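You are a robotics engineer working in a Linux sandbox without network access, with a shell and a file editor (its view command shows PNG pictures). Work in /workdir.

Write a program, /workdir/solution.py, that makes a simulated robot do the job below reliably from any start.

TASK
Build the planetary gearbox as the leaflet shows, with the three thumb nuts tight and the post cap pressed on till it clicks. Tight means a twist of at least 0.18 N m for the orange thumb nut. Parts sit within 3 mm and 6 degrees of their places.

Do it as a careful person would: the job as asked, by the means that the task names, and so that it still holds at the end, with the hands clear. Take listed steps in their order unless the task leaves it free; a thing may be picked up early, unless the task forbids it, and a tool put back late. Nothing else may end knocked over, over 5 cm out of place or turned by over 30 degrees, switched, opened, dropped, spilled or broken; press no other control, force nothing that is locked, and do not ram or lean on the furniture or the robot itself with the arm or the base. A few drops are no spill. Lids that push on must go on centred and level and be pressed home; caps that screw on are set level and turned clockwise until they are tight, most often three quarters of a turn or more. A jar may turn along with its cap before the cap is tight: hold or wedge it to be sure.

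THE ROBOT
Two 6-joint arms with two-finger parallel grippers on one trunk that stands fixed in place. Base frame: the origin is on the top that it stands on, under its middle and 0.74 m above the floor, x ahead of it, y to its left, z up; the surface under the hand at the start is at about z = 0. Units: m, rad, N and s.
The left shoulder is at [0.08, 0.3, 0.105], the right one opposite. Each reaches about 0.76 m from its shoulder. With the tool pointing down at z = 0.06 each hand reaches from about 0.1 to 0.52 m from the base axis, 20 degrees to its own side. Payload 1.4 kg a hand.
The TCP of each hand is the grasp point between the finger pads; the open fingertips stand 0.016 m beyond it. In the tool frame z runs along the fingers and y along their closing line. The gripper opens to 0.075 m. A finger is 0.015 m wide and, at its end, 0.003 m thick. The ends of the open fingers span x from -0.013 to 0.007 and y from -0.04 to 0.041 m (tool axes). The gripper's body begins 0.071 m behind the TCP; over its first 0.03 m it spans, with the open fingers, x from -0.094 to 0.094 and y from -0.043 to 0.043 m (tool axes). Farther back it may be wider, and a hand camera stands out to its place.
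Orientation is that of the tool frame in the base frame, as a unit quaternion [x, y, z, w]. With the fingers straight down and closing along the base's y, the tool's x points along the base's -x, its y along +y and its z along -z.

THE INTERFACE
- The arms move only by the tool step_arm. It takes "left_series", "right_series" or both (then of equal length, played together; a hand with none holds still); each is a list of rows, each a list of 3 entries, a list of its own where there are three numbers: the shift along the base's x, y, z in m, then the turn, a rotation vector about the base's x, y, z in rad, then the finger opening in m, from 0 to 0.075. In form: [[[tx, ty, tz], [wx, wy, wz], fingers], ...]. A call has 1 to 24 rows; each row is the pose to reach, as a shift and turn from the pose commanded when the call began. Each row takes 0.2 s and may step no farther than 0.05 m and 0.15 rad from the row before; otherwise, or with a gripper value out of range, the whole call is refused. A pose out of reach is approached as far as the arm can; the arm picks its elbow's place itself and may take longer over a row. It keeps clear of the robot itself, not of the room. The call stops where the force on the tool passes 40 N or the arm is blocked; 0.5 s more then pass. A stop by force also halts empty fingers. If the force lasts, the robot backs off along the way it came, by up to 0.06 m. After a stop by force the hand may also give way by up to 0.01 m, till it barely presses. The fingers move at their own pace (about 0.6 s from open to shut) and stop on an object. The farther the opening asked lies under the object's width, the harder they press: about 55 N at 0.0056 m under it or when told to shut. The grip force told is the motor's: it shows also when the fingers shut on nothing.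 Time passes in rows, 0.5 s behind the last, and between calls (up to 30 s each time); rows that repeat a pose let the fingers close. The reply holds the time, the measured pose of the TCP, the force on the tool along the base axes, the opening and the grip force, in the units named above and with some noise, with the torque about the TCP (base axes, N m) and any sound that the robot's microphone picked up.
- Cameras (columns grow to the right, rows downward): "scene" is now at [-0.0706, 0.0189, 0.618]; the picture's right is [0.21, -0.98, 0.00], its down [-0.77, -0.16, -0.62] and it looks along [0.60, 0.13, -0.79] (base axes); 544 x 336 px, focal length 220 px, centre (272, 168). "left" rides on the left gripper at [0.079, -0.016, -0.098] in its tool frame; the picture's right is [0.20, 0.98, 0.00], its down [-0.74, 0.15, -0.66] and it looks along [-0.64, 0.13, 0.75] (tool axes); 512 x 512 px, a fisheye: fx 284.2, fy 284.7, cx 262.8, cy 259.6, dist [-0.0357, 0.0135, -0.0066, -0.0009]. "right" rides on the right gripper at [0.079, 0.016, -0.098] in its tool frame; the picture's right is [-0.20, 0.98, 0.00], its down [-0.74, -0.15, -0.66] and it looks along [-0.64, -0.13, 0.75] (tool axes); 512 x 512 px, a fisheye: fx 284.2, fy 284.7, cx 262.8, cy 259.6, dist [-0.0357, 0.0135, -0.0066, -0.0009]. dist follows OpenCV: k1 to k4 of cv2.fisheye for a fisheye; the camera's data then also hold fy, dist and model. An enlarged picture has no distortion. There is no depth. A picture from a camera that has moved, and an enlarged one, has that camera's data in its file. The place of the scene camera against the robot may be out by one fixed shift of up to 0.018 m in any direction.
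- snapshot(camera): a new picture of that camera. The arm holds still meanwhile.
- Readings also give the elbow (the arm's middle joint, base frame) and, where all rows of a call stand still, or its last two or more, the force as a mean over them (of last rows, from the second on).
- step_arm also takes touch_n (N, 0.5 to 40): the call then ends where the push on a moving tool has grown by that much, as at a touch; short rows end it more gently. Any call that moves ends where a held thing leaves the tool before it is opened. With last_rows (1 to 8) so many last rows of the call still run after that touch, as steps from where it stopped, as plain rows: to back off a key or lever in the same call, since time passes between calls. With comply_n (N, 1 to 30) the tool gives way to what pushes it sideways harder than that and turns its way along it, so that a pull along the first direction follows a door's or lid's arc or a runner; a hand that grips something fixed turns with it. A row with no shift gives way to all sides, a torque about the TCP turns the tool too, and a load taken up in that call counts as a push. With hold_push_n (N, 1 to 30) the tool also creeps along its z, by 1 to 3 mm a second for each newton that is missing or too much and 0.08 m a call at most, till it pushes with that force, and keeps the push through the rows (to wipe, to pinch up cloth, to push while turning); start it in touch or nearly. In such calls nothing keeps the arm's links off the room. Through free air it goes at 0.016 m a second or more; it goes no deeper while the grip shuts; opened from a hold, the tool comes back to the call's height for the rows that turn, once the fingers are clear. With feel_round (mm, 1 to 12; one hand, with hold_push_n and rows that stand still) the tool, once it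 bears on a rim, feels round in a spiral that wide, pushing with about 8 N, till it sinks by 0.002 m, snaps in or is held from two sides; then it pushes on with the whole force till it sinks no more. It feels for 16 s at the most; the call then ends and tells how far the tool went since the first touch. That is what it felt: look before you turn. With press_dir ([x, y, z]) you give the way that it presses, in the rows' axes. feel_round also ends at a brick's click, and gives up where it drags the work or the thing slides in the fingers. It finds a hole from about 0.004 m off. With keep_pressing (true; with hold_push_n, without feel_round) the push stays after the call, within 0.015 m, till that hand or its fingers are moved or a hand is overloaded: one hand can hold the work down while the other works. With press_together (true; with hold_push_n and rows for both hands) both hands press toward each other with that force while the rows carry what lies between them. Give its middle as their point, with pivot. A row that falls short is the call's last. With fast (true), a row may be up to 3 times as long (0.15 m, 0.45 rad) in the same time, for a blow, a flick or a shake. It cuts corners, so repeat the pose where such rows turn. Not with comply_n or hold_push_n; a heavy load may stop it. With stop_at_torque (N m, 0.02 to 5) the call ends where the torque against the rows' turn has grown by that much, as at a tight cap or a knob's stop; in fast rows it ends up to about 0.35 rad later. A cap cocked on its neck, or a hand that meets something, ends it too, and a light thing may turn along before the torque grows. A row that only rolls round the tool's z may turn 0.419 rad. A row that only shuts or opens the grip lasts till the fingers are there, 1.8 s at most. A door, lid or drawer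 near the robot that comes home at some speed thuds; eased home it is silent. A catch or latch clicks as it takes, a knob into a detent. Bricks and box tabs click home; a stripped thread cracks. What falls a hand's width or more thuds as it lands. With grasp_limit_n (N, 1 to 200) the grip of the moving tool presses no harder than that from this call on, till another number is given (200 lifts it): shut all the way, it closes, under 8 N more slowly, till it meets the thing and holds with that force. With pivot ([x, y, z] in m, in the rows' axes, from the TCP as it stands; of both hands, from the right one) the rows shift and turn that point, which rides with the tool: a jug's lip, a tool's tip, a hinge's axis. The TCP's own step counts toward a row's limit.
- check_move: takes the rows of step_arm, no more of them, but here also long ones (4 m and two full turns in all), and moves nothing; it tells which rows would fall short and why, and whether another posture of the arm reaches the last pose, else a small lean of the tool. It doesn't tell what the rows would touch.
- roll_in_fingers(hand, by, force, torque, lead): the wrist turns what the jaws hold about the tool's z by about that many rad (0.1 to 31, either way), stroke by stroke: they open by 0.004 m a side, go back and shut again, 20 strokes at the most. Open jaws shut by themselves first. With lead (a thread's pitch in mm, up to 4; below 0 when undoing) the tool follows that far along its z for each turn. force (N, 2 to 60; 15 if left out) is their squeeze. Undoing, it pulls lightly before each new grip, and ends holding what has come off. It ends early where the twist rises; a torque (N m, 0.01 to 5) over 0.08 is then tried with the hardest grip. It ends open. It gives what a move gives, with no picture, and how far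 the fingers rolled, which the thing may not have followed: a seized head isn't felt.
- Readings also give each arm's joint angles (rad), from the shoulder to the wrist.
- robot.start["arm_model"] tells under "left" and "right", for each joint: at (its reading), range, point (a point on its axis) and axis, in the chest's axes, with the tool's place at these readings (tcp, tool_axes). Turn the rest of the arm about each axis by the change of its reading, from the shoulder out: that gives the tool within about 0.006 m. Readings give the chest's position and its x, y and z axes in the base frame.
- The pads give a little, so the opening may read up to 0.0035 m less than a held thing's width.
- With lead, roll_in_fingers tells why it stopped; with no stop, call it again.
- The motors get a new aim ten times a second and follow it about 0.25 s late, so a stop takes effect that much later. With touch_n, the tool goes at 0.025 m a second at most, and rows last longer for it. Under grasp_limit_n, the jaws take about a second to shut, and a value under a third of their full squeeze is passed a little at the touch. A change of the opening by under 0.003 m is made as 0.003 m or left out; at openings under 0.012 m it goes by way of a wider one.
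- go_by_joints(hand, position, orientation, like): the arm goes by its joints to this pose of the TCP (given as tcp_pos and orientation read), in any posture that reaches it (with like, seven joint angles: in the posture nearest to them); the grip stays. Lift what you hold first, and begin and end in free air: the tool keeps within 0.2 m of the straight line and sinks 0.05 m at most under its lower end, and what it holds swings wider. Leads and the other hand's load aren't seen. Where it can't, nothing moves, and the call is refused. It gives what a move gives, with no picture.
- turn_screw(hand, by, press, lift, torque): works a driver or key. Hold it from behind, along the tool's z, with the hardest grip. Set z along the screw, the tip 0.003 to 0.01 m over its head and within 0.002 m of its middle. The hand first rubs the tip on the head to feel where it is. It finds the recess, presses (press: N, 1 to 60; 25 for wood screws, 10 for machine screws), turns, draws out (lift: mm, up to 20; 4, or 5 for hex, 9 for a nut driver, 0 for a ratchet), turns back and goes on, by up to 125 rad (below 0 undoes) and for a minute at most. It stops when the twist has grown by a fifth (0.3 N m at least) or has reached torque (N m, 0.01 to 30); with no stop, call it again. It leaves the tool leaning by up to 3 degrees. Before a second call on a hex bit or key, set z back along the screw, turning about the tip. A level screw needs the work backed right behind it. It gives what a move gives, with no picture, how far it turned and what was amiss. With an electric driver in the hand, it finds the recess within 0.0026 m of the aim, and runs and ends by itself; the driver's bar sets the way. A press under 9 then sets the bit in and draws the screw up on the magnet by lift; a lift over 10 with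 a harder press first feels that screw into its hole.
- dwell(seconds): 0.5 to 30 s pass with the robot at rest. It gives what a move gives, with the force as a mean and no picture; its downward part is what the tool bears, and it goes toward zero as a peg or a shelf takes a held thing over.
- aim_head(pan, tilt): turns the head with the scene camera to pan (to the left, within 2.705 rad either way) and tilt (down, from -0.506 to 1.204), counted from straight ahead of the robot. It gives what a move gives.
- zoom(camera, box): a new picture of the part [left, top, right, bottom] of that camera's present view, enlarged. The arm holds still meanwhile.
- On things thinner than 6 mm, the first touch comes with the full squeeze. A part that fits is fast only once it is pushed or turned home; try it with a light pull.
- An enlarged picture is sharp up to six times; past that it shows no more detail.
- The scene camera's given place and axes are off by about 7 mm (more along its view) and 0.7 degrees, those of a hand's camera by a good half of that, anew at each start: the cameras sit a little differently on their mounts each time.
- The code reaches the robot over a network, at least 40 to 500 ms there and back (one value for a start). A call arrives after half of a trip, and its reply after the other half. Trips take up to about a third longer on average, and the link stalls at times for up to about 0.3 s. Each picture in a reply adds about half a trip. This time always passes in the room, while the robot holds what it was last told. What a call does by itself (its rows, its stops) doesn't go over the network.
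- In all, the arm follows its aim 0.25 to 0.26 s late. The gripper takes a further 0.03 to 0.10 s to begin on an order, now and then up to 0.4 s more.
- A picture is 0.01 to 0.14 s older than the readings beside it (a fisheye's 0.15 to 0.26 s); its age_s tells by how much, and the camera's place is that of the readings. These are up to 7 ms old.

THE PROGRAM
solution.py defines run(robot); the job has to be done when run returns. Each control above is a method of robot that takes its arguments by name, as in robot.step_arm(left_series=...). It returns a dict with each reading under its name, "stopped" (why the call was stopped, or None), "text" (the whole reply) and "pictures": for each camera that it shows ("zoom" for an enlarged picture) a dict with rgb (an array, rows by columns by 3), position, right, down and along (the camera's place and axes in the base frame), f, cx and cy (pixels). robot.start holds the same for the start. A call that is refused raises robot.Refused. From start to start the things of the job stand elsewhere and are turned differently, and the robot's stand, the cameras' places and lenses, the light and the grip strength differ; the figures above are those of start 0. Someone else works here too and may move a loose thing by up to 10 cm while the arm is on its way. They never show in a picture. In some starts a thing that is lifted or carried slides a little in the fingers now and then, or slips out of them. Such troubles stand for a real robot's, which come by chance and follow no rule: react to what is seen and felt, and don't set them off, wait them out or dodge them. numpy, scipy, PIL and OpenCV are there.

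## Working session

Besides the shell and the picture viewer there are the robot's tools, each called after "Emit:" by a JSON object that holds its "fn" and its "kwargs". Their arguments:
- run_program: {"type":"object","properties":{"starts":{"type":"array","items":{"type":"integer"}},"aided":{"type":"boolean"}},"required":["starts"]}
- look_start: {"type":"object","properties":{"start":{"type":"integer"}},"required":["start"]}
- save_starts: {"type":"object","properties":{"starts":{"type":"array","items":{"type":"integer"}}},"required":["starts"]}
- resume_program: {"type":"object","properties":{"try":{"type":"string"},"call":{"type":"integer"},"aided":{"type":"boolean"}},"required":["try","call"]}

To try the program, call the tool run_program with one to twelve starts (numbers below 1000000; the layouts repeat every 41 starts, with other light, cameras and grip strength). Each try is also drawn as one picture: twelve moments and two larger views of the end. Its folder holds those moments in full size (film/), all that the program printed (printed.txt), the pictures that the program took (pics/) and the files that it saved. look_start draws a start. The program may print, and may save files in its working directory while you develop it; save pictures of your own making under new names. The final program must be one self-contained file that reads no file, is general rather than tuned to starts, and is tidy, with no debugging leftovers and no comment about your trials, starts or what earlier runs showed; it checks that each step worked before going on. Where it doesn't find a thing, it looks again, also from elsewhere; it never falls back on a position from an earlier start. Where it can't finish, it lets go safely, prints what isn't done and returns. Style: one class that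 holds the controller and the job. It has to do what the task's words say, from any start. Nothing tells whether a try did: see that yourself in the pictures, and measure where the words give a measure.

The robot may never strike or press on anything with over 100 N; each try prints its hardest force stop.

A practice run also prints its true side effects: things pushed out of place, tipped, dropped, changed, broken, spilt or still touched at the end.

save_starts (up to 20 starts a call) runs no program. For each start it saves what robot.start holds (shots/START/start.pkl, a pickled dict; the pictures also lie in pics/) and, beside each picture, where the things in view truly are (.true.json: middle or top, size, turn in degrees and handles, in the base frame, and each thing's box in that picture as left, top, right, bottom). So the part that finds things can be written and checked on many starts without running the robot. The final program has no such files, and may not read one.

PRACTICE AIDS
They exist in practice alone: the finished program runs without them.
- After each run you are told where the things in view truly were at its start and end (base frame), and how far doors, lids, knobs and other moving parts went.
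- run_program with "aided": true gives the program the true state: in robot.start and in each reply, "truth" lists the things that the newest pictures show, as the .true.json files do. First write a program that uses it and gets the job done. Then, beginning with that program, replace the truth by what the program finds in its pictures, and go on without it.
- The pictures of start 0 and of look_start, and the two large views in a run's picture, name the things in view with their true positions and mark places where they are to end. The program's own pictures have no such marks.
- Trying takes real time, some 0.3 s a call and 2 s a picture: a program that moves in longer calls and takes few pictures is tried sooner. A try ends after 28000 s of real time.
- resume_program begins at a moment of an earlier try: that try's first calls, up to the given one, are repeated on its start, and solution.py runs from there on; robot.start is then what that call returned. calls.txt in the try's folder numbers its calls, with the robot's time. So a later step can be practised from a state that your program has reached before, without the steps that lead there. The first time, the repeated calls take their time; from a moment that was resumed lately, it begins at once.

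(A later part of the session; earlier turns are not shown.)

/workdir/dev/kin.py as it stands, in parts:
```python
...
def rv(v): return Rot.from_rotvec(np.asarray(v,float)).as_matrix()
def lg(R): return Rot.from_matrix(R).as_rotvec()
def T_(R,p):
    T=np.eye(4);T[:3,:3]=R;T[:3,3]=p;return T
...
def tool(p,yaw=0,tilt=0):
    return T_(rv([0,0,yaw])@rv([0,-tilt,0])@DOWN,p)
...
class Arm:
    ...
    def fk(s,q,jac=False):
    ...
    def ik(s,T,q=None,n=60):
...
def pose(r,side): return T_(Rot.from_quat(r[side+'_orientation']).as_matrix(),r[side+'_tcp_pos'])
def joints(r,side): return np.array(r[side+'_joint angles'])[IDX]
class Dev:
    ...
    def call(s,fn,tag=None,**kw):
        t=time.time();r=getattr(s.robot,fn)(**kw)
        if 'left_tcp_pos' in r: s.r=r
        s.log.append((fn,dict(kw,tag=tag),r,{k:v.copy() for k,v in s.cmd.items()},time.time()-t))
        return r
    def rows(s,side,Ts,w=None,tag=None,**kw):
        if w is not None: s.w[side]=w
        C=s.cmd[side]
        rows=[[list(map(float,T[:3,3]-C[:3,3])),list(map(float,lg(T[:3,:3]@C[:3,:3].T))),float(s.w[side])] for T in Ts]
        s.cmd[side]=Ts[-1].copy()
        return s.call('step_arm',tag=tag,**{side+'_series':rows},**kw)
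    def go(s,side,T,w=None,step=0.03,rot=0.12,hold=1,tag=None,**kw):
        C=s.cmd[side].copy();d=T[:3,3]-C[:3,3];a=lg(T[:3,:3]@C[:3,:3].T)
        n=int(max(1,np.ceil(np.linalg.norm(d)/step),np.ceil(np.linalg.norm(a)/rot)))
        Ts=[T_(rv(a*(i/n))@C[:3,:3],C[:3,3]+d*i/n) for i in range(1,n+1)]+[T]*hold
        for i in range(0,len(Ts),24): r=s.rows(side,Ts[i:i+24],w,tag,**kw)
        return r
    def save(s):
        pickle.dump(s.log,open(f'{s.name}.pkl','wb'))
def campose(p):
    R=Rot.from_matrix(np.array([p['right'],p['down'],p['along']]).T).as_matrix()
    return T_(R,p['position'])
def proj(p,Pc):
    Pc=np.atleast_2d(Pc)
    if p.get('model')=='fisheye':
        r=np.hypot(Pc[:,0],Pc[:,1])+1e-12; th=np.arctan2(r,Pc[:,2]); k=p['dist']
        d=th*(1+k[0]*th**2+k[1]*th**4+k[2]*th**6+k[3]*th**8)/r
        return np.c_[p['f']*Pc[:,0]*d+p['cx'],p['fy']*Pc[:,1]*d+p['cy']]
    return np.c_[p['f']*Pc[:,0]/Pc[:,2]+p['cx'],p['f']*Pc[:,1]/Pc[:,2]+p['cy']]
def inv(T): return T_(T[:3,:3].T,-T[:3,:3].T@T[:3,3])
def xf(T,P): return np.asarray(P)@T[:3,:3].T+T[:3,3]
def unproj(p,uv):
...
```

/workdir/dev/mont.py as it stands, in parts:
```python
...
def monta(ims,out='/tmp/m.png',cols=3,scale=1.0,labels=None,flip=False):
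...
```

```bash
cd /workdir; cat > dev/fitkin.py <<'EOF'
import sys;sys.path.insert(0,'dev')
from grid import *
L=pickle.load(open('runs/004_start0/exp.pkl','rb'));Gd=pickle.load(open('data/grid004.pkl','rb'))
st=L[0][2];side='left';a=Arm(st,side)
X=inv(a.T0)@campose(st['pictures'][side]);print(np.round(X,4))
D=[]
for i,(T,fr,n) in Gd.items():
    if L[i][1]['camera']!=side: continue
    C=campose(L[i][2]['pictures'][side]);qr=joints(L[i-1][2],side);q,_=a.ik(C@inv(X),qr)
    qc,_=a.ik(L[i][3][side],q)
    qp=joints([l for l in L[:i-1] if 'left_tcp_pos' in l[2]][-1][2],side)
    T=T.copy();T[:2,3]=C[:2,3]+((T[:2,3]-C[:2,3]-[0.013,0.025])+0.025)%0.05-0.025
    D.append((q,T,qc,qp,qr))
print('q-qr rms',np.std([d[0]-d[4] for d in D],0))
print('cmd-q mean',np.round(np.mean([d[2]-d[0] for d in D],0),4),'sd',np.round(np.std([d[2]-d[0] for d in D],0),4),'max',np.round(np.abs([d[2]-d[0] for d in D]).max(0),4))
def grav(q):
    T=np.eye(4);P=[];A=[];Ts=[]
    for i in range(6):
        P.append(xf(T,a.pt[i]));A.append(T[:3,:3]@a.ax[i]);R=rv(a.ax[i]*(q[i]-a.at[i]));T=T@T_(R,a.pt[i]-R@a.pt[i]);Ts.append(T)
    coms=[(1,(a.pt[1]+a.pt[2])/2,1.47),(2,(a.pt[2]+a.pt[3])/2,0.98),(3,a.pt[3]+[0,0,-0.05],0.47),(4,a.pt[5]+[0,0,0.03],0.4),(5,a.pt[5]+[-0.015,0,-0.03],0.7)]
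    return np.array([sum(A[j]@np.cross(xf(Ts[l],c)-P[j],[0,0,-9.81*m]) for l,c,m in coms if l>=j) for j in range(6)])
Gv=np.array([grav(d[0]) for d in D]);print('grav',np.round(Gv.min(0),2),np.round(Gv.max(0),2))
def res(x,use):
    r=[]
    for (q,T,qc,qp,_),g in zip(D,Gv):
        dq=x[:6]+use[0]*x[15:21]*g+use[1]*x[21:27]*np.tanh(g/0.03)+use[2]*x[27:33]*np.sign(q-qp)
        F=T_(rv([0,0,x[14]]),[x[12],x[13],0])@a.fk(q+dq)@X@T_(rv(x[6:9]),x[9:12])
        r.append(np.r_[(T[:3,3]-F[:3,3])*1e3,lg(T[:3,:3]@F[:3,:3].T)*200])
    return np.array(r)
np.set_printoptions(precision=4,suppress=True,linewidth=200)
for use in ((0,0,0),(1,0,0),(1,1,0),(1,1,1)):
    o=least_squares(lambda x:np.r_[res(x,use).ravel(),x*3,x[14]*1e3],np.zeros(33))
    r=res(o.x,use);x=o.x
    print(use,'rms mm',r[:,:3].std(0),'deg',np.degrees(r[:,3:].std(0)/200))
    print('  off',x[:6],'cam',x[6:12],'grid',x[12:15]);print('  sag',x[15:21],'play',x[21:27],'dir',x[27:33])
EOF
python3 dev/fitkin.py
```

```text
[[ 2.018e-01 -7.384e-01 -6.435e-01  7.890e-02]
 [ 9.794e-01  1.525e-01  1.321e-01 -1.550e-02]
 [ 6.000e-04 -6.569e-01  7.540e-01 -9.780e-02]
 [ 0.000e+00  0.000e+00  0.000e+00  1.000e+00]]
q-qr rms [0.00178327 0.00250319 0.00305088 0.00152064 0.00117577 0.00142451]
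cmd-q mean [-0.0027  0.0091 -0.0113  0.0019 -0.0012  0.0104] sd [0.0041 0.0162 0.0297 0.0196 0.0072 0.0261] max [0.018  0.0594 0.1113 0.0649 0.0232 0.0807]
grav [ 0.    0.77  4.88 -0.12 -0.07 -0.04] [ 0.   10.56  5.75  0.99  0.07  0.04]
(0, 0, 0) rms mm [0.5269 0.5173 1.6872] deg [0.5055 0.1421 0.1669]
  off [ 0.0027  0.0001  0.007  -0.0785  0.0236 -0.0202] cam [-0.0023 -0.0173  0.0118 -0.0007  0.0023 -0.0016] grid [-0.0094  0.0038  0.    ]
  sag [0. 0. 0. 0. 0. 0.] play [0. 0. 0. 0. 0. 0.] dir [0. 0. 0. 0. 0. 0.]
(1, 0, 0) rms mm [0.4194 0.4862 1.6353] deg [0.4903 0.1662 0.14  ]
  off [ 0.0028 -0.0104  0.0129 -0.0715  0.0234 -0.0201] cam [-0.0052 -0.0174  0.0116 -0.0007  0.0011 -0.0002] grid [-0.009   0.0037  0.    ]
  sag [-0.      0.0011 -0.0016  0.0044 -0.0492  0.1029] play [0. 0. 0. 0. 0. 0.] dir [0. 0. 0. 0. 0. 0.]
(1, 1, 0) rms mm [0.423  0.4671 1.625 ] deg [0.4916 0.1677 0.1282]
  off [ 0.0028 -0.0049  0.0063 -0.0731  0.0235 -0.0201] cam [-0.0038 -0.0172  0.0118 -0.0007  0.0013 -0.0006] grid [-0.0091  0.0037  0.    ]
  sag [-0.      0.001  -0.0015  0.0025 -0.0329 -0.1569] play [ 0.     -0.0049  0.0063  0.0008  0.0003  0.0107] dir [0. 0. 0. 0. 0. 0.]
(1, 1, 1) rms mm [0.4456 0.5334 1.569 ] deg [0.4656 0.1571 0.1027]
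  off [ 0.0025 -0.0023  0.0187 -0.0758  0.023  -0.0199] cam [-0.0036 -0.0172  0.0116 -0.0008  0.0017 -0.001 ] grid [-0.0093  0.0038  0.    ]
  sag [ 0.      0.0005 -0.006   0.0029  0.0288 -0.0702] play [-0.     -0.0023  0.0187  0.0009 -0.0036  0.0036] dir [-0.0005 -0.0023 -0.0006 -0.0002  0.0019 -0.0019]
```

```bash
cd /workdir; cat >> dev/fitkin.py <<'EOF'
r=res(o.x,use)
for d,e in zip(D,r): print(np.round(d[0],2),np.round((d[2]-d[0])*1e3).astype(int),np.round(e[:3],1),np.round(np.degrees(e[3:]/200),2))
EOF
python3 dev/fitkin.py | tail -39
```

```text
[ 0.53  0.24  1.75  1.16  1.56 -0.01] [  0   9   1 -12   7   5] [-0.3 -1.   1. ] [-0.15 -0.07  0.  ]
[ 0.53 -0.33  2.33  0.65  1.56 -0.01] [ -1   1   3 -14   6   6] [ 0.8  1.  -0.3] [ 0.16 -0.26 -0.03]
[ 0.35 -0.13  2.15  0.92  1.63  1.01] [ 4  2 -6 12 -3 14] [0.4 0.  0.3] [ 0.06 -0.22 -0.01]
[ 0.72 -0.13  2.14  0.94  1.52 -1.01] [ -8   7  -4  -7  -9 -15] [ 0.2 -0.3 -0.2] [ 0.   -0.04  0.06]
[ 0.5   0.44  1.47  1.23  1.57 -0.04] [  0   9   3 -10   3   5] [-0.2 -0.4  1.2] [-0.15 -0.13  0.03]
[-0.31  0.43  1.46  1.1   1.57 -0.01] [  2   0  14 -17  -5   6] [-0.2  1.3  1.1] [-0.59 -0.26 -0.04]
[-0.31  0.07  1.98  0.6   1.57 -0.01] [  1   1   2 -13  -5   7] [-0.1 -0.2  1. ] [-0.36 -0.26 -0.21]
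[-0.45  0.22  1.78  0.94  1.64  1.05] [ 0  1 -1  7 -2  9] [-0.4 -0.8  1.8] [-0.56 -0.38 -0.12]
[-0.16  0.22  1.76  0.96  1.51 -1.05] [-2  4 -1 -8 -6 -9] [0.  0.7 0.4] [-0.45 -0.22  0.08]
[0.14 0.21 1.63 1.01 1.57 0.  ] [ -4   8 -10  -4   6   5] [-0.6  0.2  1.9] [-0.53 -0.31 -0.1 ]
[ 0.13 -0.18  2.36  0.18  1.57  0.  ] [ -5   3  -1 -14   2  -6] [ 0.2 -0.4  0.7] [-0.14  0.02 -0.15]
[-0.02 -0.03  2.13  0.54  1.6   1.06] [ 1  7 -8 14 -8 11] [-0.  -0.2  0.8] [-0.25 -0.06 -0.13]
[ 0.27 -0.02  2.12  0.55  1.55 -1.06] [ 3  4 -6 -5 -4 -4] [-0.1  0.3 -0.3] [-0.18 -0.14 -0.09]
[ 0.06  0.32  1.64  1.18  1.58 -0.01] [-1  5  0 -7 -6  6] [ 0.2 -0.3  1.3] [-0.27 -0.25  0.  ]
[ 0.06 -0.22  2.25  0.62  1.57 -0.01] [ -2   0   1 -10   1   2] [0.2 0.  0.2] [-0.22 -0.23  0.13]
[-0.11 -0.05  2.06  0.92  1.63  1.02] [-1  1 -2  9 -4  8] [-0.1 -0.4  1.6] [-0.47 -0.22 -0.1 ]
[ 0.23 -0.04  2.05  0.94  1.52 -1.03] [  1   7   2 -10  -7  -7] [ 0.2  0.  -0.4] [-0.51 -0.13 -0.02]
[ 0.03  0.35  1.59  1.06  1.56 -0.04] [-3  2  2 -7  8  8] [ 0.2 -0.7  1.4] [-0.68 -0.25 -0.12]
[ 0.28  0.48  1.42  1.25  1.57 -0.  ] [-5  3  2 -8  6  1] [0.3 0.2 1.8] [-0.45 -0.17  0.17]
[ 0.27 -0.09  2.14  0.59  1.56 -0.  ] [-2  6 -4 -8  7  2] [0.4 0.2 0.6] [-0.24  0.02 -0.  ]
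[0.14 0.11 1.91 0.93 1.64 1.05] [-3  0 -1  7 -4  7] [-0.2 -0.2  1.6] [-0.17 -0.22 -0.07]
[ 0.41  0.1   1.91  0.94  1.51 -1.05] [ -3  10  -3 -11  -8 -12] [ 0.2  0.  -0.3] [-0.32 -0.08  0.01]
[ 0.24  0.26  1.49  1.09  1.55 -0.03] [-1  6 -8 10 11  6] [-0.9 -0.1  1.8] [-0.27 -0.41 -0.15]
[-0.34 -0.56  2.42  1.09  1.61  0.91] [ 2  2  0 -6 -3 10] [0.1 0.4 0.3] [-0.43 -0.27  0.08]
[-0.09  0.06  1.96  1.13  1.57 -0.03] [ -3   1   5 -12  -2  -8] [0.1 0.5 0.7] [-0.49 -0.21  0.07]
[1.08 0.42 1.51 1.21 1.56 0.01] [-1 -2 -1  0  8 -9] [ 0.2 -0.3 -1.3] [ 0.63 -0.24  0.08]
[ 1.08 -0.15  2.2   0.6   1.56  0.01] [ -5   7  -1 -10   5  -9] [ 0.1  0.1 -2.4] [ 0.67 -0.31  0.01]
[0.93 0.05 1.97 0.92 1.65 1.05] [ -5  -1  -2   8 -10   7] [ 0.5  0.5 -2.2] [ 0.53 -0.37  0.  ]
[ 1.23  0.04  1.96  0.94  1.51 -1.04] [ -4   6   3 -13  -6 -13] [-0.3 -0.4 -1.7] [ 0.62 -0.19 -0.08]
[ 1.05  0.65  1.16  1.33  1.57 -0.03] [-2 -1 -8 -1  5  4] [-0.6 -0.9 -0.7] [ 0.44 -0.39  0.11]
[ 1.3   0.54  1.34  1.27  1.56 -0.01] [-4 -2  3 -6  7  1] [-1.1 -0.5 -2.2] [ 0.66 -0.5   0.05]
[ 1.29  0.01  2.04  0.6   1.56 -0.  ] [ -5  -4   6 -13   6  -6] [ 1.1  0.7 -3.1] [ 0.83 -0.74  0.27]
[1.14 0.15 1.86 0.93 1.64 1.03] [-2 -1  1  5 -7  9] [ 0.4  0.  -3.9] [ 0.78 -0.63  0.07]
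[ 1.45  0.15  1.85  0.95  1.51 -1.03] [ -4  11  -4  -6  -6 -13] [ 0.3  0.1 -3.5] [ 0.86 -0.34 -0.03]
[ 1.29  0.71  1.07  1.35  1.57 -0.1 ] [ -18   59 -111   65    3   71] [-1.2 -0.7 -2.4] [ 0.65 -0.42  0.04]
[ 0.71  0.53  1.19  1.11  1.58 -0.08] [-10  56 -97  51 -12  78] [0.2 0.6 1. ] [ 0.31 -0.46  0.14]
[ 0.71  0.26  1.62  0.75  1.58 -0.07] [-10  42 -68  35  -5  78] [0.3 0.9 0.1] [ 0.37 -0.29  0.1 ]
[0.62 0.56 1.14 1.24 1.67 1.04] [ -9  26 -41  27 -23  81] [-0.2 -0.4  0.2] [ 0.35 -0.24 -0.03]
[ 0.77  0.51  1.22  1.2   1.48 -1.19] [   2   59 -102   56    8   69] [0.1 0.5 1.4] [ 0.29 -0.39  0.2 ]
```

```bash
cd /workdir; python3 - <<'EOF'
s=open('dev/fitkin.py').read()
s=s.replace("F=T_(rv([0,0,x[14]]),[x[12],x[13],0])@a.fk","F=T_(np.eye(3),a.pt[0])@T_(rv([x[33],x[34],x[14]]),[x[12],x[13],x[35]])@T_(np.eye(3),-a.pt[0])@a.fk").replace("np.zeros(33)","np.zeros(37)").replace("'grid',x[12:15]","'grid',x[12:15],'base',x[33:]").replace("(T[:3,3]-F[:3,3])*1e3","(T[:3,3]-F[:3,3]+x[36]*(T[:3,3]-[0.3,0.2,0]))*1e3")
s=s[:s.index("r=res(o.x,use)\nfor")]
open('dev/fitkin.py','w').write(s)
EOF
python3 dev/fitkin.py | tail -12; python3 - <<'EOF'
import pickle
L=pickle.load(open('/workdir/runs/004_start0/exp.pkl','rb'))
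keys=set()
for i,l in enumerate(L):
    for k in l[2]:
        if k not in keys:
            keys.add(k)
            if i>0 and 'times' not in k: print(i,l[0],k,str(l[2][k])[:300])
for i in range(146,155):
    print(i,L[i][0],[x for x in L[i][2]['text'].split('\n') if not x.startswith(('left_','right_','chest','head'))])
EOF
```

```text
(0, 0, 0) rms mm [0.3849 0.5197 0.3639] deg [0.1249 0.0962 0.1763]
  off [ 0.0004  0.014   0.0114 -0.0778  0.0155 -0.0202] cam [-0.0052 -0.0173  0.0118 -0.0007  0.0016 -0.0009] grid [-0.0076  0.0038 -0.    ] base [-0.0003 -0.0213  0.0009  0.001 ]
  sag [-0. -0. -0.  0. -0. -0.] play [-0.  0.  0. -0.  0. -0.] dir [ 0. -0. -0. -0.  0. -0.]
(1, 0, 0) rms mm [0.3801 0.4835 0.3123] deg [0.1025 0.0862 0.1279]
  off [ 0.0005  0.0066  0.0085 -0.0718  0.0156 -0.0202] cam [-0.0051 -0.0172  0.0119 -0.0007  0.0006 -0.0001] grid [-0.0071  0.0036 -0.    ] base [-0.0007 -0.0216 -0.     -0.0007]
  sag [ 0.      0.0006 -0.0002  0.0049  0.0022  0.1708] play [ 0. -0.  0.  0. -0.  0.] dir [ 0. -0. -0.  0. -0. -0.]
(1, 1, 0) rms mm [0.38   0.4615 0.3033] deg [0.1004 0.0846 0.1107]
  off [ 0.0004  0.0039  0.0037 -0.074   0.0157 -0.0202] cam [-0.0042 -0.0172  0.0119 -0.0007  0.0007 -0.0003] grid [-0.0071  0.0036 -0.    ] base [-0.0007 -0.0217  0.0003 -0.0004]
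  sag [-0.      0.0006  0.0002  0.0035  0.131  -0.1451] play [-0.      0.0039  0.0037  0.0004 -0.0072  0.0129] dir [ 0. -0.  0.  0.  0.  0.]
(1, 1, 1) rms mm [0.3584 0.3971 0.235 ] deg [0.0878 0.068  0.0972]
  off [ 0.0002  0.0048  0.0118 -0.0709  0.0175 -0.0203] cam [-0.0023 -0.0183  0.0111 -0.001   0.0014 -0.0013] grid [-0.0071  0.0036 -0.    ] base [-0.0014 -0.022  -0.0017 -0.0007]
  sag [ 0.      0.0004 -0.0035  0.0051  0.1083 -0.0921] play [ 0.      0.0048  0.0118  0.0002 -0.0036  0.0089] dir [-0.0005 -0.0014 -0.0008  0.001  -0.0012 -0.0008]
1 step_arm left_mean force [-0.17, -0.15, -0.02]
1 step_arm right_mean force [-0.09, 0.17, -0.04]
1 step_arm left joints allow a turn about the tool's z of [2.094, -2.094]
4 snapshot taken 
148 step_arm left hand out of reach, approached as far as the arm can row 11 (row 11: joint 4 at its end (1 is at the shoulder); short by 0.007 m and 0.087 rad)
167 step_arm right joints allow a turn about the tool's z of [2.094, -2.094]
146 zoom ['1.62 times; it has an f, cx and cy of its own']
147 step_arm ['t: 185.8', "left joints allow a turn about the tool's z of: [0.873, -3.316]"]
148 step_arm ['t: 188.8', 'left hand out of reach, approached as far as the arm can: row 11 (row 11: joint 4 at its end (1 is at the shoulder); short by 0.007 m and 0.087 rad)', "left joints allow a turn about the tool's z of: [1.92, -2.094]"]
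149 step_arm ['t: 190.3', "left joints allow a turn about the tool's z of: [1.92, -2.094]"]
150 snapshot ['taken']
151 zoom ['1.28 times; it has an f, cx and cy of its own']
152 step_arm ['t: 192.1', "left joints allow a turn about the tool's z of: [1.92, -2.094]"]
153 step_arm ['t: 194.6', "left joints allow a turn about the tool's z of: [1.92, -2.094]"]
154 step_arm ['t: 195.9', "left joints allow a turn about the tool's z of: [1.92, -2.094]"]
```

```bash
cd /workdir; cat > solution.py <<'EOF'
import sys,os; sys.path.insert(0,'/workdir/dev')
from kin import *
def run(robot):
    d=Dev(robot,'exp');L='left';a=d.arm[L]
    d.go(L,tool([0.36,0.15,0.13],-0.4,0.3),hold=3)
    q0,_=a.ik(d.cmd[L])
    s=[0]*3+list(range(1,16))+list(range(14,-16,-1))+list(range(-14,1))
    for k in s: d.rows(L,[a.fk(q0+k*0.002)],tag=('hyst',k))
    for k in range(4): d.call('dwell',seconds=3,tag=('creep',k))
    rng=np.random.default_rng(0)
    for trial in range(6):
        q=q0+rng.normal(size=6)*0.06
        d.go(L,a.fk(q),tag=('big',trial),hold=0)
        d.call('dwell',seconds=1,tag=('big1',trial))
        if trial%2:
            Ts=[a.fk(q+(-1)**k*0.02*(1-k/10)) for k in range(11)]
        else:
            Ts=[a.fk(q+(-1)**(k//2)*0.02*(1-k/20)) for k in range(21)]
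        d.rows(L,Ts,tag=('dither',trial))
    d.save()
EOF
cat > dev/an1.py <<'EOF'
import sys;sys.path.insert(0,'/workdir/dev')
from kin import *
import glob
for f in sys.argv[1:]:
    L=pickle.load(open(f+'/exp.pkl','rb'));a=Arm(L[0][2],'left');q0=None
    for i,(fn,kw,r,cmd,dt) in enumerate(L[1:]):
        if kw['tag'] is None: continue
        q=joints(r,'left');qc,_=a.ik(cmd['left'],q)
        if q0 is None:q0=qc
        if kw['tag'][0]=='hyst' and i%2: continue
        print(kw['tag'],r['t'],np.round((qc-q)*1e3).astype(int),np.round((cmd['left'][:3,3]-r['left_tcp_pos'])*1e3,1),r['left_wrist_force'])
EOF
```

```text
(no output)
```

Emit:
{"fn": "run_program", "kwargs": {"starts": [1]}}

```text
start 1: the program ran to its end; ended at 115 s after 86 calls; force stops 0; side effects: none; picture: runs/005_start1/film.png
truly, at the start (base frame, m): gearbox base middle [0.266, 0.024, 0.045], turned 168.0 degrees; sealed bearing middle [0.208, 0.347, 0.005], turned -136.0 degrees; planet carrier middle [0.201, 0.201, 0.016], turned 66.0 degrees; ring gear middle [0.354, 0.207, 0.024], turned 3.0 degrees; planet gear middle [0.097, 0.098, 0.014], turned 11.0 degrees; planet gear middle [0.125, -0.096, 0.014], turned 31.0 degrees; planet gear middle [0.399, 0.08, 0.014], turned -149.0 degrees; sun gear middle [0.11, 0.193, 0.025], turned -157.0 degrees; three-armed cover middle [0.382, -0.223, 0.004], turned -167.0 degrees; hand crank middle [0.236, -0.144, 0.018], turned 48.0 degrees; orange thumb nut middle [0.388, -0.066, 0.008], turned 102.0 degrees; orange thumb nut middle [0.113, -0.025, 0.008], turned 80.0 degrees; orange thumb nut middle [0.135, -0.232, 0.008], turned 38.0 degrees; post cap middle [0.274, 0.356, 0.008], turned -174.0 degrees;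 driver module middle [0.395, -0.383, 0.019], turned -90.0 degrees; driver module middle [0.345, -0.383, 0.019], turned -90.0 degrees
truly, at the end (base frame, m): gearbox base middle [0.266, 0.024, 0.045], turned 168.0 degrees; sealed bearing middle [0.208, 0.347, 0.005], turned -136.0 degrees; planet carrier middle [0.201, 0.201, 0.016], turned 66.0 degrees; ring gear middle [0.354, 0.207, 0.024], turned 3.0 degrees; planet gear middle [0.097, 0.098, 0.014], turned 11.0 degrees; planet gear middle [0.125, -0.096, 0.014], turned 31.0 degrees; planet gear middle [0.399, 0.08, 0.014], turned -149.0 degrees; sun gear middle [0.11, 0.193, 0.025], turned -157.0 degrees; three-armed cover middle [0.382, -0.223, 0.004], turned -167.0 degrees; hand crank middle [0.236, -0.144, 0.018], turned 48.0 degrees; orange thumb nut middle [0.388, -0.066, 0.008], turned 102.0 degrees; orange thumb nut middle [0.113, -0.025, 0.008], turned 80.0 degrees; orange thumb nut middle [0.135, -0.232, 0.008], turned 38.0 degrees; post cap middle [0.274, 0.356, 0.008], turned -174.0 degrees; driver module middle [0.395, -0.383, 0.019], turned -90.0 degrees; driver module middle [0.345, -0.383, 0.019], turned -90.0 degrees
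```

```bash
cd /workdir; python3 dev/an1.py $(ls -d runs/*_start1 | tail -1)
```

```text
('hyst', 0) 4.3 [-1 -8  2 -5  9  6] [1.  1.  2.2] [2.0, -1.2, 0.7]
('hyst', 1) 6.1 [-1 -6  4 -3 11  6] [0.2 1.3 1. ] [1.8, -0.7, -0.1]
('hyst', 3) 7.9 [ 2 -2  2  1 11 10] [-0.3  0.7 -0. ] [1.6, -1.0, 1.9]
('hyst', 5) 9.7 [ 4 -1  3  5 12 11] [-1.4  1.1 -0.4] [-1.8, 1.0, 0.0]
('hyst', 7) 11.5 [ 4  3 -2  7 12 11] [-1.5  0.4 -0.8] [-0.1, -0.3, 0.4]
('hyst', 9) 13.2 [ 3  3 -1  6  9 10] [-0.9  0.7 -0.8] [1.2, -0.3, 1.1]
('hyst', 11) 15.0 [ 4  0  3  6 10  9] [-1.8  0.7 -0.6] [-1.1, 1.5, -0.9]
('hyst', 13) 16.8 [ 1 -3  3  5  9  6] [-1.   1.8 -0.2] [-1.5, 1.0, -0.7]
('hyst', 15) 18.6 [ 3 -1  4  5  7  8] [-2.   1.1 -0.8] [-1.4, 0.4, -0.9]
('hyst', 13) 20.4 [ 2 -5  3  0  3  4] [-0.9 -0.   1. ] [-1.1, 0.4, -1.2]
('hyst', 11) 22.1 [ 0 -7  1 -4  1  0] [ 0.4 -0.2  1.8] [0.1, -0.5, -0.2]
('hyst', 9) 23.9 [ 0 -7  4 -8 -3 -4] [ 0.7 -0.4  1.4] [1.1, 0.4, -0.8]
('hyst', 7) 25.7 [  1  -8   2 -11  -3  -8] [ 1.4 -1.1  1.6] [0.5, -0.2, -0.2]
('hyst', 5) 27.4 [-1 -3  1 -6 -6 -8] [ 1.2 -0.6  1. ] [-1.1, 1.0, -0.8]
('hyst', 3) 29.2 [ 0 -5 -1 -8 -4 -5] [ 1.6 -1.4  1.8] [-0.8, -1.6, -0.9]
('hyst', 1) 31.0 [ -2  -6   0 -10  -3  -6] [ 2.2 -0.6  1.9] [1.7, -0.4, -0.3]
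('hyst', -1) 32.9 [-3 -1 -2 -7 -5 -8] [ 1.9 -0.5  1.2] [-1.0, -0.1, -1.5]
('hyst', -3) 34.8 [ -2  -3   3 -10  -3  -7] [ 1.6 -0.5  0.8] [1.0, -1.4, 0.1]
('hyst', -5) 36.6 [  3  -4  -1 -12   0  -4] [ 2.  -2.1  2. ] [0.3, -0.5, -1.1]
('hyst', -7) 38.4 [ 1 -4  2 -9 -2 -4] [ 1.6 -0.9  1.5] [1.2, -0.8, -0.3]
('hyst', -9) 40.2 [ -2  -7   5 -11  -6  -7] [ 1.6 -0.4  1.4] [-1.2, 0.3, -0.9]
('hyst', -11) 42.0 [-2 -5 -1 -6 -3 -7] [ 1.8 -0.3  2.8] [2.5, -0.2, 0.7]
('hyst', -13) 43.9 [  1  -8   4 -10   0  -4] [ 1.1 -0.4  1.8] [0.1, -0.7, -0.2]
('hyst', -15) 45.8 [  0  -6   7 -11  -4  -6] [ 0.6 -0.7  0.8] [-1.3, 0.2, -1.8]
('hyst', -13) 47.6 [ 3 -2  2  0  0 -2] [-0.7 -0.7  0.1] [-2.9, 0.2, -0.9]
('hyst', -11) 49.4 [5 0 1 4 4 2] [-1.3 -0.5 -0.6] [-1.8, 0.5, -1.9]
('hyst', -9) 51.2 [4 4 1 8 6 6] [-1.9  0.4 -1.6] [0.8, -0.4, 0.7]
('hyst', -7) 53.1 [2 3 2 5 7 6] [-1.4  0.9 -1.8] [-0.7, 2.1, -0.2]
('hyst', -5) 54.9 [1 3 2 7 6 5] [-1.8  1.3 -1.8] [-0.6, 1.0, 0.5]
('hyst', -3) 56.7 [ 3  2  1  6 10  7] [-1.4  0.9 -1.6] [0.0, 0.7, 0.7]
('hyst', -1) 58.4 [0 2 1 5 7 4] [-0.7  1.4 -1. ] [-1.9, 2.1, -1.8]
('creep', 0) 63.1 [ 2  4 -2  7  9  6] [-1.   0.7 -1. ] [-0.2, 0.5, -0.2]
('creep', 1) 66.8 [ 2  4 -2  7  9  6] [-1.   0.7 -1. ] [0.1, -0.2, 0.7]
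('creep', 2) 70.5 [ 2  4 -2  7  9  6] [-0.9  0.6 -0.9] [-0.5, -0.3, -0.6]
('creep', 3) 74.2 [ 2  4 -2  7  9  6] [-0.9  0.6 -0.8] [-0.3, -0.2, 0.0]
('big', 0) 75.1 [ 1 -3  1  9 -8 11] [-3.3 -1.1  0.5] [2.8, -0.4, -0.1]
('big1', 0) 76.8 [ 1 -3  0  9 -6  9] [-2.7 -0.4  1. ] [1.4, -1.3, -0.3]
('dither', 0) 81.7 [1 3 1 1 1 2] [-0.5  0.3 -0.9] [0.4, 0.5, 0.8]
('big', 1) 82.8 [  2   5   1 -20  -3 -11] [ 3.4 -3.3 -1.3] [-1.9, 0.9, -1.3]
('big1', 1) 84.5 [  0   2   2 -15  -3 -11] [ 2.4 -1.8 -1.1] [-1.9, 0.9, -0.4]
('dither', 1) 87.4 [ 2  0  2 -5  2 -2] [-0.1 -0.9 -0.9] [-2.6, 0.3, -0.7]
('big', 2) 88.7 [-1 -9  7  8  4 -6] [-3.   2.   0.6] [1.1, 0.0, -1.4]
('big1', 2) 90.4 [ 0 -9  7  3  4 -4] [-2.3  1.5  0.5] [-0.7, -0.4, -0.7]
('dither', 2) 95.3 [ 4 -3  0 -1  4  1] [-0.5 -0.6  1.2] [-0.1, -0.1, -0.6]
('big', 3) 96.6 [ 8  3  6 10  0 13] [-4.9 -0.5 -2.5] [-1.0, 0.0, 1.2]
('big1', 3) 98.2 [ 7  3  4  3  2 10] [-2.9 -0.8 -1.9] [0.1, 0.9, 0.2]
('dither', 3) 101.2 [ 1 -4  8 -2  0  3] [-1.4  0.2 -0.4] [-0.5, 0.0, 0.4]
('big', 4) 102.3 [  2  -5  -5 -20  10  -7] [ 5.6 -1.7  4.2] [0.8, -0.4, -1.6]
('big1', 4) 104.0 [ 1 -4 -5 -8  5 -5] [ 2.9 -0.7  2.8] [1.0, -0.5, -0.7]
('dither', 4) 108.9 [1 0 4 2 0 0] [-1.2  0.5 -0.8] [2.0, -0.7, 0.6]
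('big', 5) 110.0 [-3 -4  2 17 10  6] [-3.5  3.5  0.5] [1.4, -0.9, 0.7]
('big1', 5) 111.7 [-3 -4  2  7  8  6] [-1.6  2.3  0.7] [0.8, -0.2, 0.4]
('dither', 5) 114.6 [ 3 -1  4  1  3 -1] [-1.   0.3 -0.6] [0.7, -0.6, -0.5]
```

```bash
cd /workdir; sed -i "s/q=joints(r,'left');qc/q,_=a.ik(pose(r,'left'),joints(r,'left'));qc/; s/np.round((qc-q)\*1e3).astype(int)/np.round((qc-q)*1e3,1)/; s/,r\['left_wrist_force'\])/)/" dev/an1.py; python3 dev/an1.py runs/005_start1 | awk 'NR%2==0 || NR>35'
```

```text
('hyst', 1) 6.1 [ 0.4 -6.6  4.4 -3.1 10.6  8.1] [0.2 1.3 1. ]
('hyst', 5) 9.7 [ 3.6 -0.7  2.   5.3 12.1 11.7] [-1.4  1.1 -0.4]
('hyst', 9) 13.2 [2.7 2.5 0.  5.  9.4 9.6] [-0.9  0.7 -0.8]
('hyst', 13) 16.8 [-0.3 -1.3  2.   5.   7.1  4.6] [-1.   1.8 -0.2]
('hyst', 13) 20.4 [ 2.6 -4.9  1.7  1.4  3.3  3.5] [-0.9 -0.   1. ]
('hyst', 9) 23.9 [-0.4 -8.6  5.2 -9.  -1.6 -3.5] [ 0.7 -0.4  1.4]
('hyst', 5) 27.4 [ -1.5  -4.3   2.   -7.9  -5.7 -10.2] [ 1.2 -0.6  1. ]
('hyst', 1) 31.0 [-1.9 -3.1 -2.5 -7.  -2.3 -5.1] [ 2.2 -0.6  1.9]
('hyst', -3) 34.8 [-1.1 -2.7  1.2 -8.3 -2.7 -6.4] [ 1.6 -0.5  0.8]
('hyst', -7) 38.4 [ 0.8 -4.7  1.  -9.3 -0.5 -5.1] [ 1.6 -0.9  1.5]
('hyst', -11) 42.0 [-1.3 -6.5 -1.4 -6.9 -1.3 -5.7] [ 1.8 -0.3  2.8]
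('hyst', -15) 45.8 [  0.8  -6.8   6.4 -10.5  -2.5  -6.1] [ 0.6 -0.7  0.8]
('hyst', -11) 49.4 [5.1 0.7 0.6 3.7 4.5 0.4] [-1.3 -0.5 -0.6]
('hyst', -7) 53.1 [2.5 4.1 0.5 7.  8.4 8.2] [-1.4  0.9 -1.8]
('hyst', -3) 56.7 [3.2 4.1 0.1 7.3 9.3 7.3] [-1.4  0.9 -1.6]
('creep', 0) 63.1 [ 2.6  3.8 -1.5  6.9  7.7  5. ] [-1.   0.7 -1. ]
('creep', 2) 70.5 [ 2.8  4.4 -2.5  7.4  7.8  5.2] [-0.9  0.6 -0.9]
('big', 0) 75.1 [ 1.5 -2.8  1.   9.  -8.8 12.5] [-3.3 -1.1  0.5]
('big1', 0) 76.8 [ 0.3 -3.4 -0.3  9.4 -7.3  6.8] [-2.7 -0.4  1. ]
('dither', 0) 81.7 [0.2 1.5 1.6 1.  0.9 1.6] [-0.5  0.3 -0.9]
('big', 1) 82.8 [  2.4   6.3  -0.2 -18.7  -4.5 -11.4] [ 3.4 -3.3 -1.3]
('big1', 1) 84.5 [  0.7   2.2   3.5 -15.8  -3.5 -11.3] [ 2.4 -1.8 -1.1]
('dither', 1) 87.4 [ 3.5  1.   2.6 -4.1  2.3 -0.8] [-0.1 -0.9 -0.9]
('big', 2) 88.7 [ 0.3 -8.6  6.   7.5  5.  -4.7] [-3.   2.   0.6]
('big1', 2) 90.4 [ 1.4 -9.1  8.   2.1  6.6 -1.9] [-2.3  1.5  0.5]
('dither', 2) 95.3 [ 3.8 -2.1 -2.   2.4  4.2  1.1] [-0.5 -0.6  1.2]
('big', 3) 96.6 [ 7.2  1.8  8.   8.7  0.9 13.6] [-4.9 -0.5 -2.5]
('big1', 3) 98.2 [ 5.4  1.3  6.3  2.6  0.8 11.5] [-2.9 -0.8 -1.9]
('dither', 3) 101.2 [ 1.4 -5.1  7.7 -2.6  0.6  3.3] [-1.4  0.2 -0.4]
('big', 4) 102.3 [  2.9  -4.6  -6.  -19.1  12.4  -6.2] [ 5.6 -1.7  4.2]
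('big1', 4) 104.0 [ 1.2 -3.8 -3.6 -9.4  5.9 -6.3] [ 2.9 -0.7  2.8]
('dither', 4) 108.9 [ 0.6 -0.7  3.   2.4  0.7  1.3] [-1.2  0.5 -0.8]
('big', 5) 110.0 [-0.8 -4.6  1.7 17.  11.5  8.7] [-3.5  3.5  0.5]
('big1', 5) 111.7 [-1.7 -4.9  2.2  7.3  7.3  7.9] [-1.6  2.3  0.7]
('dither', 5) 114.6 [ 2.  -0.8  2.9  1.5  2.5 -2. ] [-1.   0.3 -0.6]
```

```bash
cd /workdir; cat > dev/views.py <<'EOF'
import sys;sys.path.insert(0,'/workdir/dev')
from grid import *
from mont import monta
L=pickle.load(open('/workdir/runs/004_start0/exp.pkl','rb'));Gd=pickle.load(open('/workdir/data/grid004.pkl','rb'))
TRUE={'carrier':(0.286,0.167,-156),'ring':(0.396,0.404,6),'planet':(0.433,0.251,36),'crank':(0.343,0.282,84),'cap':(0.374,0.212,122),'bearing':(0.22,0.308,-121),'nut':(0.207,0.027,-112),'sun':(0.15,-0.02,-165),'base':(0.408,0.011,-179),'cover':(0.331,-0.175,-172)}
V={}
for i,(T,fr,n) in Gd.items():
    side=L[i][1]['camera'];C=campose(L[i][2]['pictures'][side]);T=T.copy()
    c=[0.013,0.025] if side=='left' else [0.011,0.037]
    if i in (178,188): continue
    T[:2,3]=C[:2,3]+((T[:2,3]-C[:2,3]-c)+0.025)%0.05-0.025
    z=L[i+1][2]['pictures']['zoom']
    V.setdefault(L[i][1]['tag'].rstrip('2'),[]).append((i+1,z,T@inv(C)@campose(z),L[i][2]['pictures'][side],T))
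def rect(p,T,c,h,half,n=512,yaw=0):
    g=(np.arange(n)+0.5-n/2)/(n/2)*half
    X,Y=np.meshgrid(g,-g);P=np.c_[X.ravel(),Y.ravel(),np.zeros(n*n)]@rv([0,0,yaw]).T+[c[0],c[1],h]
    uv=(proj(p,xf(inv(T),P))-0.5).astype(np.float32).reshape(n,n,2)
    im=cv2.remap(p['rgb'],uv[...,0],uv[...,1],cv2.INTER_CUBIC)
    im=(255*(im/255.)**0.7).astype(np.uint8)
    st=0.005 if half<0.04 else 0.01
    for k in range(-int(half/st),int(half/st)+1):
        u=int(round(n/2+k*st/half*n/2))
        for j in range(-int(half/st),int(half/st)+1):
            cv2.circle(im,(u,int(round(n/2+j*st/half*n/2))),2 if k==0 or j==0 else 1,(255,0,255),-1)
    return im
EOF
python3 - <<'EOF'
import sys;sys.path.insert(0,'dev')
from views import *
# hole of the planet in several views gives the offset between mat frame and robot frame
off=np.array([0.0,0.0])
def view(name,k,h,half,d=(0,0)):
    i,z,T,_,_=V[name][k];x,y,yaw=TRUE[name]
    return rect(z,T,(x+OFF[0]+d[0],y+OFF[1]+d[1]),h,half,yaw=np.radians(yaw))
OFF=(0.0,0.025)
monta([view('bearing',0,0.009,0.04),view('bearing',1,0.009,0.04),view('nut',4,0.016,0.04)],'/tmp/m.png',3)
EOF
```

```text
(no output)
```

View /tmp/m.png

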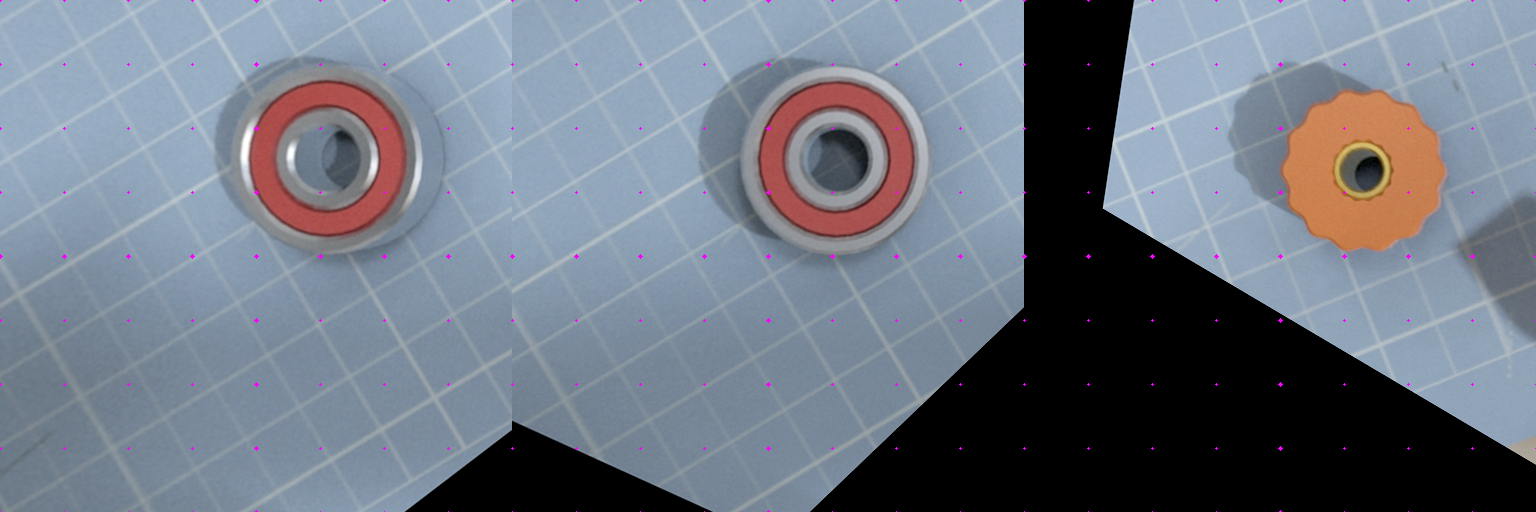

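```bash
cd /workdir; cat >> dev/views.py <<'EOF'
OFF=(0.0073,0.0077)
def view(name,k,h,half,d=(0,0),n=512):
    i,z,T,_,_=V[name][k];x,y,yaw=TRUE[name]
    return rect(z,T,(x+OFF[0]+d[0],y+OFF[1]+d[1]),h,half,n,yaw=np.radians(yaw))
EOF
python3 - <<'EOF'
import sys;sys.path.insert(0,'dev')
from views import *
monta([view('carrier',4,0.007,0.045),view('ring',3,0.036,0.075),view('planet',3,0.014,0.02),view('crank',4,0.01,0.035),view('base',3,0.008,0.09),view('cover',4,0.008,0.075)],'/tmp/m.png',3)
EOF
```

```text
Traceback (most recent call last):
  File "<stdin>", line 3, in <module>
  File "/workdir/dev/views.py", line 28, in view
    i,z,T,_,_=V[name][k];x,y,yaw=TRUE[name]
              ~~~~~~~^^^
IndexError: list index out of range
```

View /tmp/m.png

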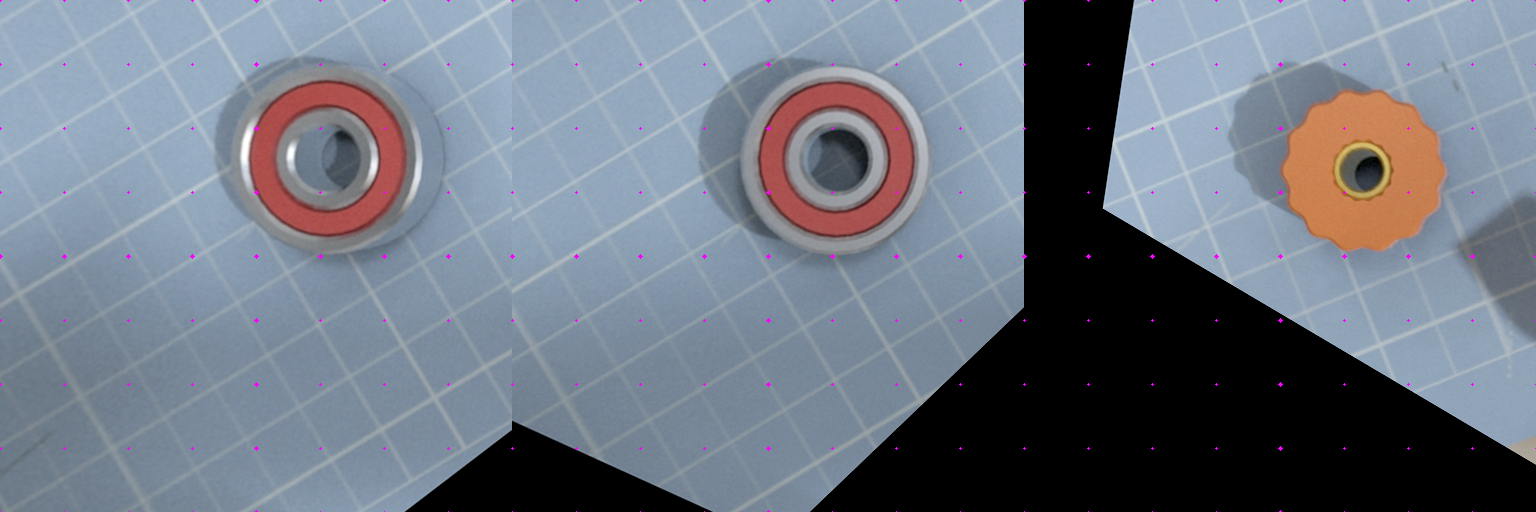

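```bash
cd /workdir; cat >> dev/kin.py <<'EOF'
def zoombox(p,Pc,minhalf=0.14):
    t=Pc[:,:2]/Pc[:,2:3];lo,hi=t.min(0),t.max(0);c=(lo+hi)/2;h=max((hi-lo).max()/2,minhalf)
    want=np.r_[c-h,c+h];u=proj(p,np.r_[c,1])[0];b=np.r_[u-20,u+20]
    for i in range(30):
        v=unproj(p,[[b[0],b[1]],[b[2],b[1]],[b[0],b[3]],[b[2],b[3]]]);v=v[:,:2]/v[:,2:]
        got=np.r_[v.min(0),v.max(0)];b=b+(want-got)*p['f']*0.6/(1+np.max(want**2)*1.5)
        b=np.clip(b,0,512)
    return [float(round(x,1)) for x in b]
EOF
cat > solution.py <<'EOF'
import sys,os; sys.path.insert(0,'/workdir/dev')
from kin import *
import itertools
def run(robot):
    d=Dev(robot,'exp');side='left';a=d.arm[side];cam=robot.start['pictures'][side]
    X=inv(a.T0)@campose(cam)
    dq=np.array([0.0004,0.014,0.0114,-0.0778,0.0155,-0.0202]);dX=T_(rv([-0.0052,-0.0173,0.0118]),[-0.0007,0.0016,-0.0009])
    G=T_(np.eye(3),a.pt[0])@T_(rv([-0.0003,-0.0213,0]),[0,0,0.0009])@T_(np.eye(3),-a.pt[0])
    def truecam(): 
        q,_=a.ik(pose(d.r,side),joints(d.r,side)); return G@a.fk(q+dq)@X@dX
    def shoot(tag,c,r,h0,h1):
        P=np.array([[c[0]+r*np.cos(t),c[1]+r*np.sin(t),z] for t in np.arange(12)*np.pi/6 for z in (h0,h1)])
        d.call('zoom',camera=side,box=zoombox(cam,xf(inv(truecam()),P)),tag=tag)
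    parts={'carrier':(0.286,0.167,0.031,0.048),'ring':(0.396,0.404,0.048,0.08),'planet':(0.433,0.251,0.027,0.022),'crank':(0.343,0.282,0.036,0.036),
      'cap':(0.374,0.212,0.015,0.015),'bearing':(0.22,0.308,0.009,0.02),'nut':(0.207,0.027,0.016,0.017),'sun':(0.15,-0.02,0.05,0.022),'base':(0.408,0.011,0.05,0.09),'cover':(0.331,-0.175,0.008,0.08)}
    for name,(x,y,h,rad) in parts.items():
        P=np.array([x,y,h/2]); az=np.arctan2(y-0.3,x-0.06)
        for dy,tilt,row,h0 in ((0,0.05,110,0.07),(0,0.55,200,0.05),(1.3,0.35,180,0.06),(-1.3,0.35,180,0.06),(0.5,0.9,215,0.05)):
            best=None
            for dist in (0.0,0.02,0.04,0.06):
              for extra in (0,0.15,0.3,0.5):
                if best is not None: break
                T=tool([0,0,0],az+dy,tilt)
                T[:3,:3]=rv(np.array([np.sin(az),-np.cos(az),0])*extra)@T[:3,:3]
                C=T@X; w=C[:3,:3]@unproj(cam,[[275,row if rad<0.06 else row-45]])[0]
                hh=max(h0,h+0.03)+dist+(0.04 if name=='base' else 0)
                c=P-w*(hh+C[2,3]-P[2])/-w[2]; T[:3,3]=c-C[:3,3]
                q,ok=a.ik(inv(G)@T,joints(d.r,side)); q=q-dq
                if ok and np.all(q>a.rng[:,0]+0.08) and np.all(q<a.rng[:,1]-0.08) and q[2]>1.0 and T[0,3]<0.42 and np.hypot(*(c[:2]-a.pt[0][:2]))>0.13 and c[2]>0.075 and np.hypot(T[0,3]-0.408,T[1,3]-0.011)>(0.12 if T[2,3]<0.115 else 0): best=q
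            if best is None: print('skip',name,dy,tilt); continue
            q0,_=a.ik(d.cmd[side],joints(d.r,side))
            up=np.array([0,-0.25,0.0,0,0,0]) if np.abs(best-q0).max()>0.3 else 0*q0
            Q=[q0+(best-q0)*s+up*np.sin(np.pi*s)**0.5 for s in np.linspace(0,1,22)[1:-1]]+[best]*4
            r=d.rows(side,[a.fk(q) for q in Q],fast=True)
            if r['stopped'] or 'reach' in r['text']: print(name,r['stopped'],[l for l in r['text'].split('\n') if 'reach' in l])
            d.call('dwell',seconds=1)
            d.call('snapshot',camera=side,tag=name)
            shoot(name,(x,y),rad,0,h)
            if name=='base':
                shoot('basetip',(x,y),0.015,0.06,0.09)
            if name=='ring':
                shoot('ringdet',(x-0.04,y),0.03,0.02,0.048)
    d.go(side,tool([0.3,0.2,0.13],-0.3,0.2),hold=2)
    for w in (0.075,0.05,0.03,0.015,0.0):
        d.rows(side,[d.cmd[side]]*4,w=w)
        d.call('snapshot',camera=side,tag='fingers')
        P=np.array([[x,y,z] for x in (-0.01,0.01) for y in (-w/2-0.01,w/2+0.01) for z in (-0.02,0.02)])
        d.call('zoom',camera=side,box=zoombox(cam,xf(inv(X),P)),tag='fingers')
    d.save()
EOF
```

```text
(no output)
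```

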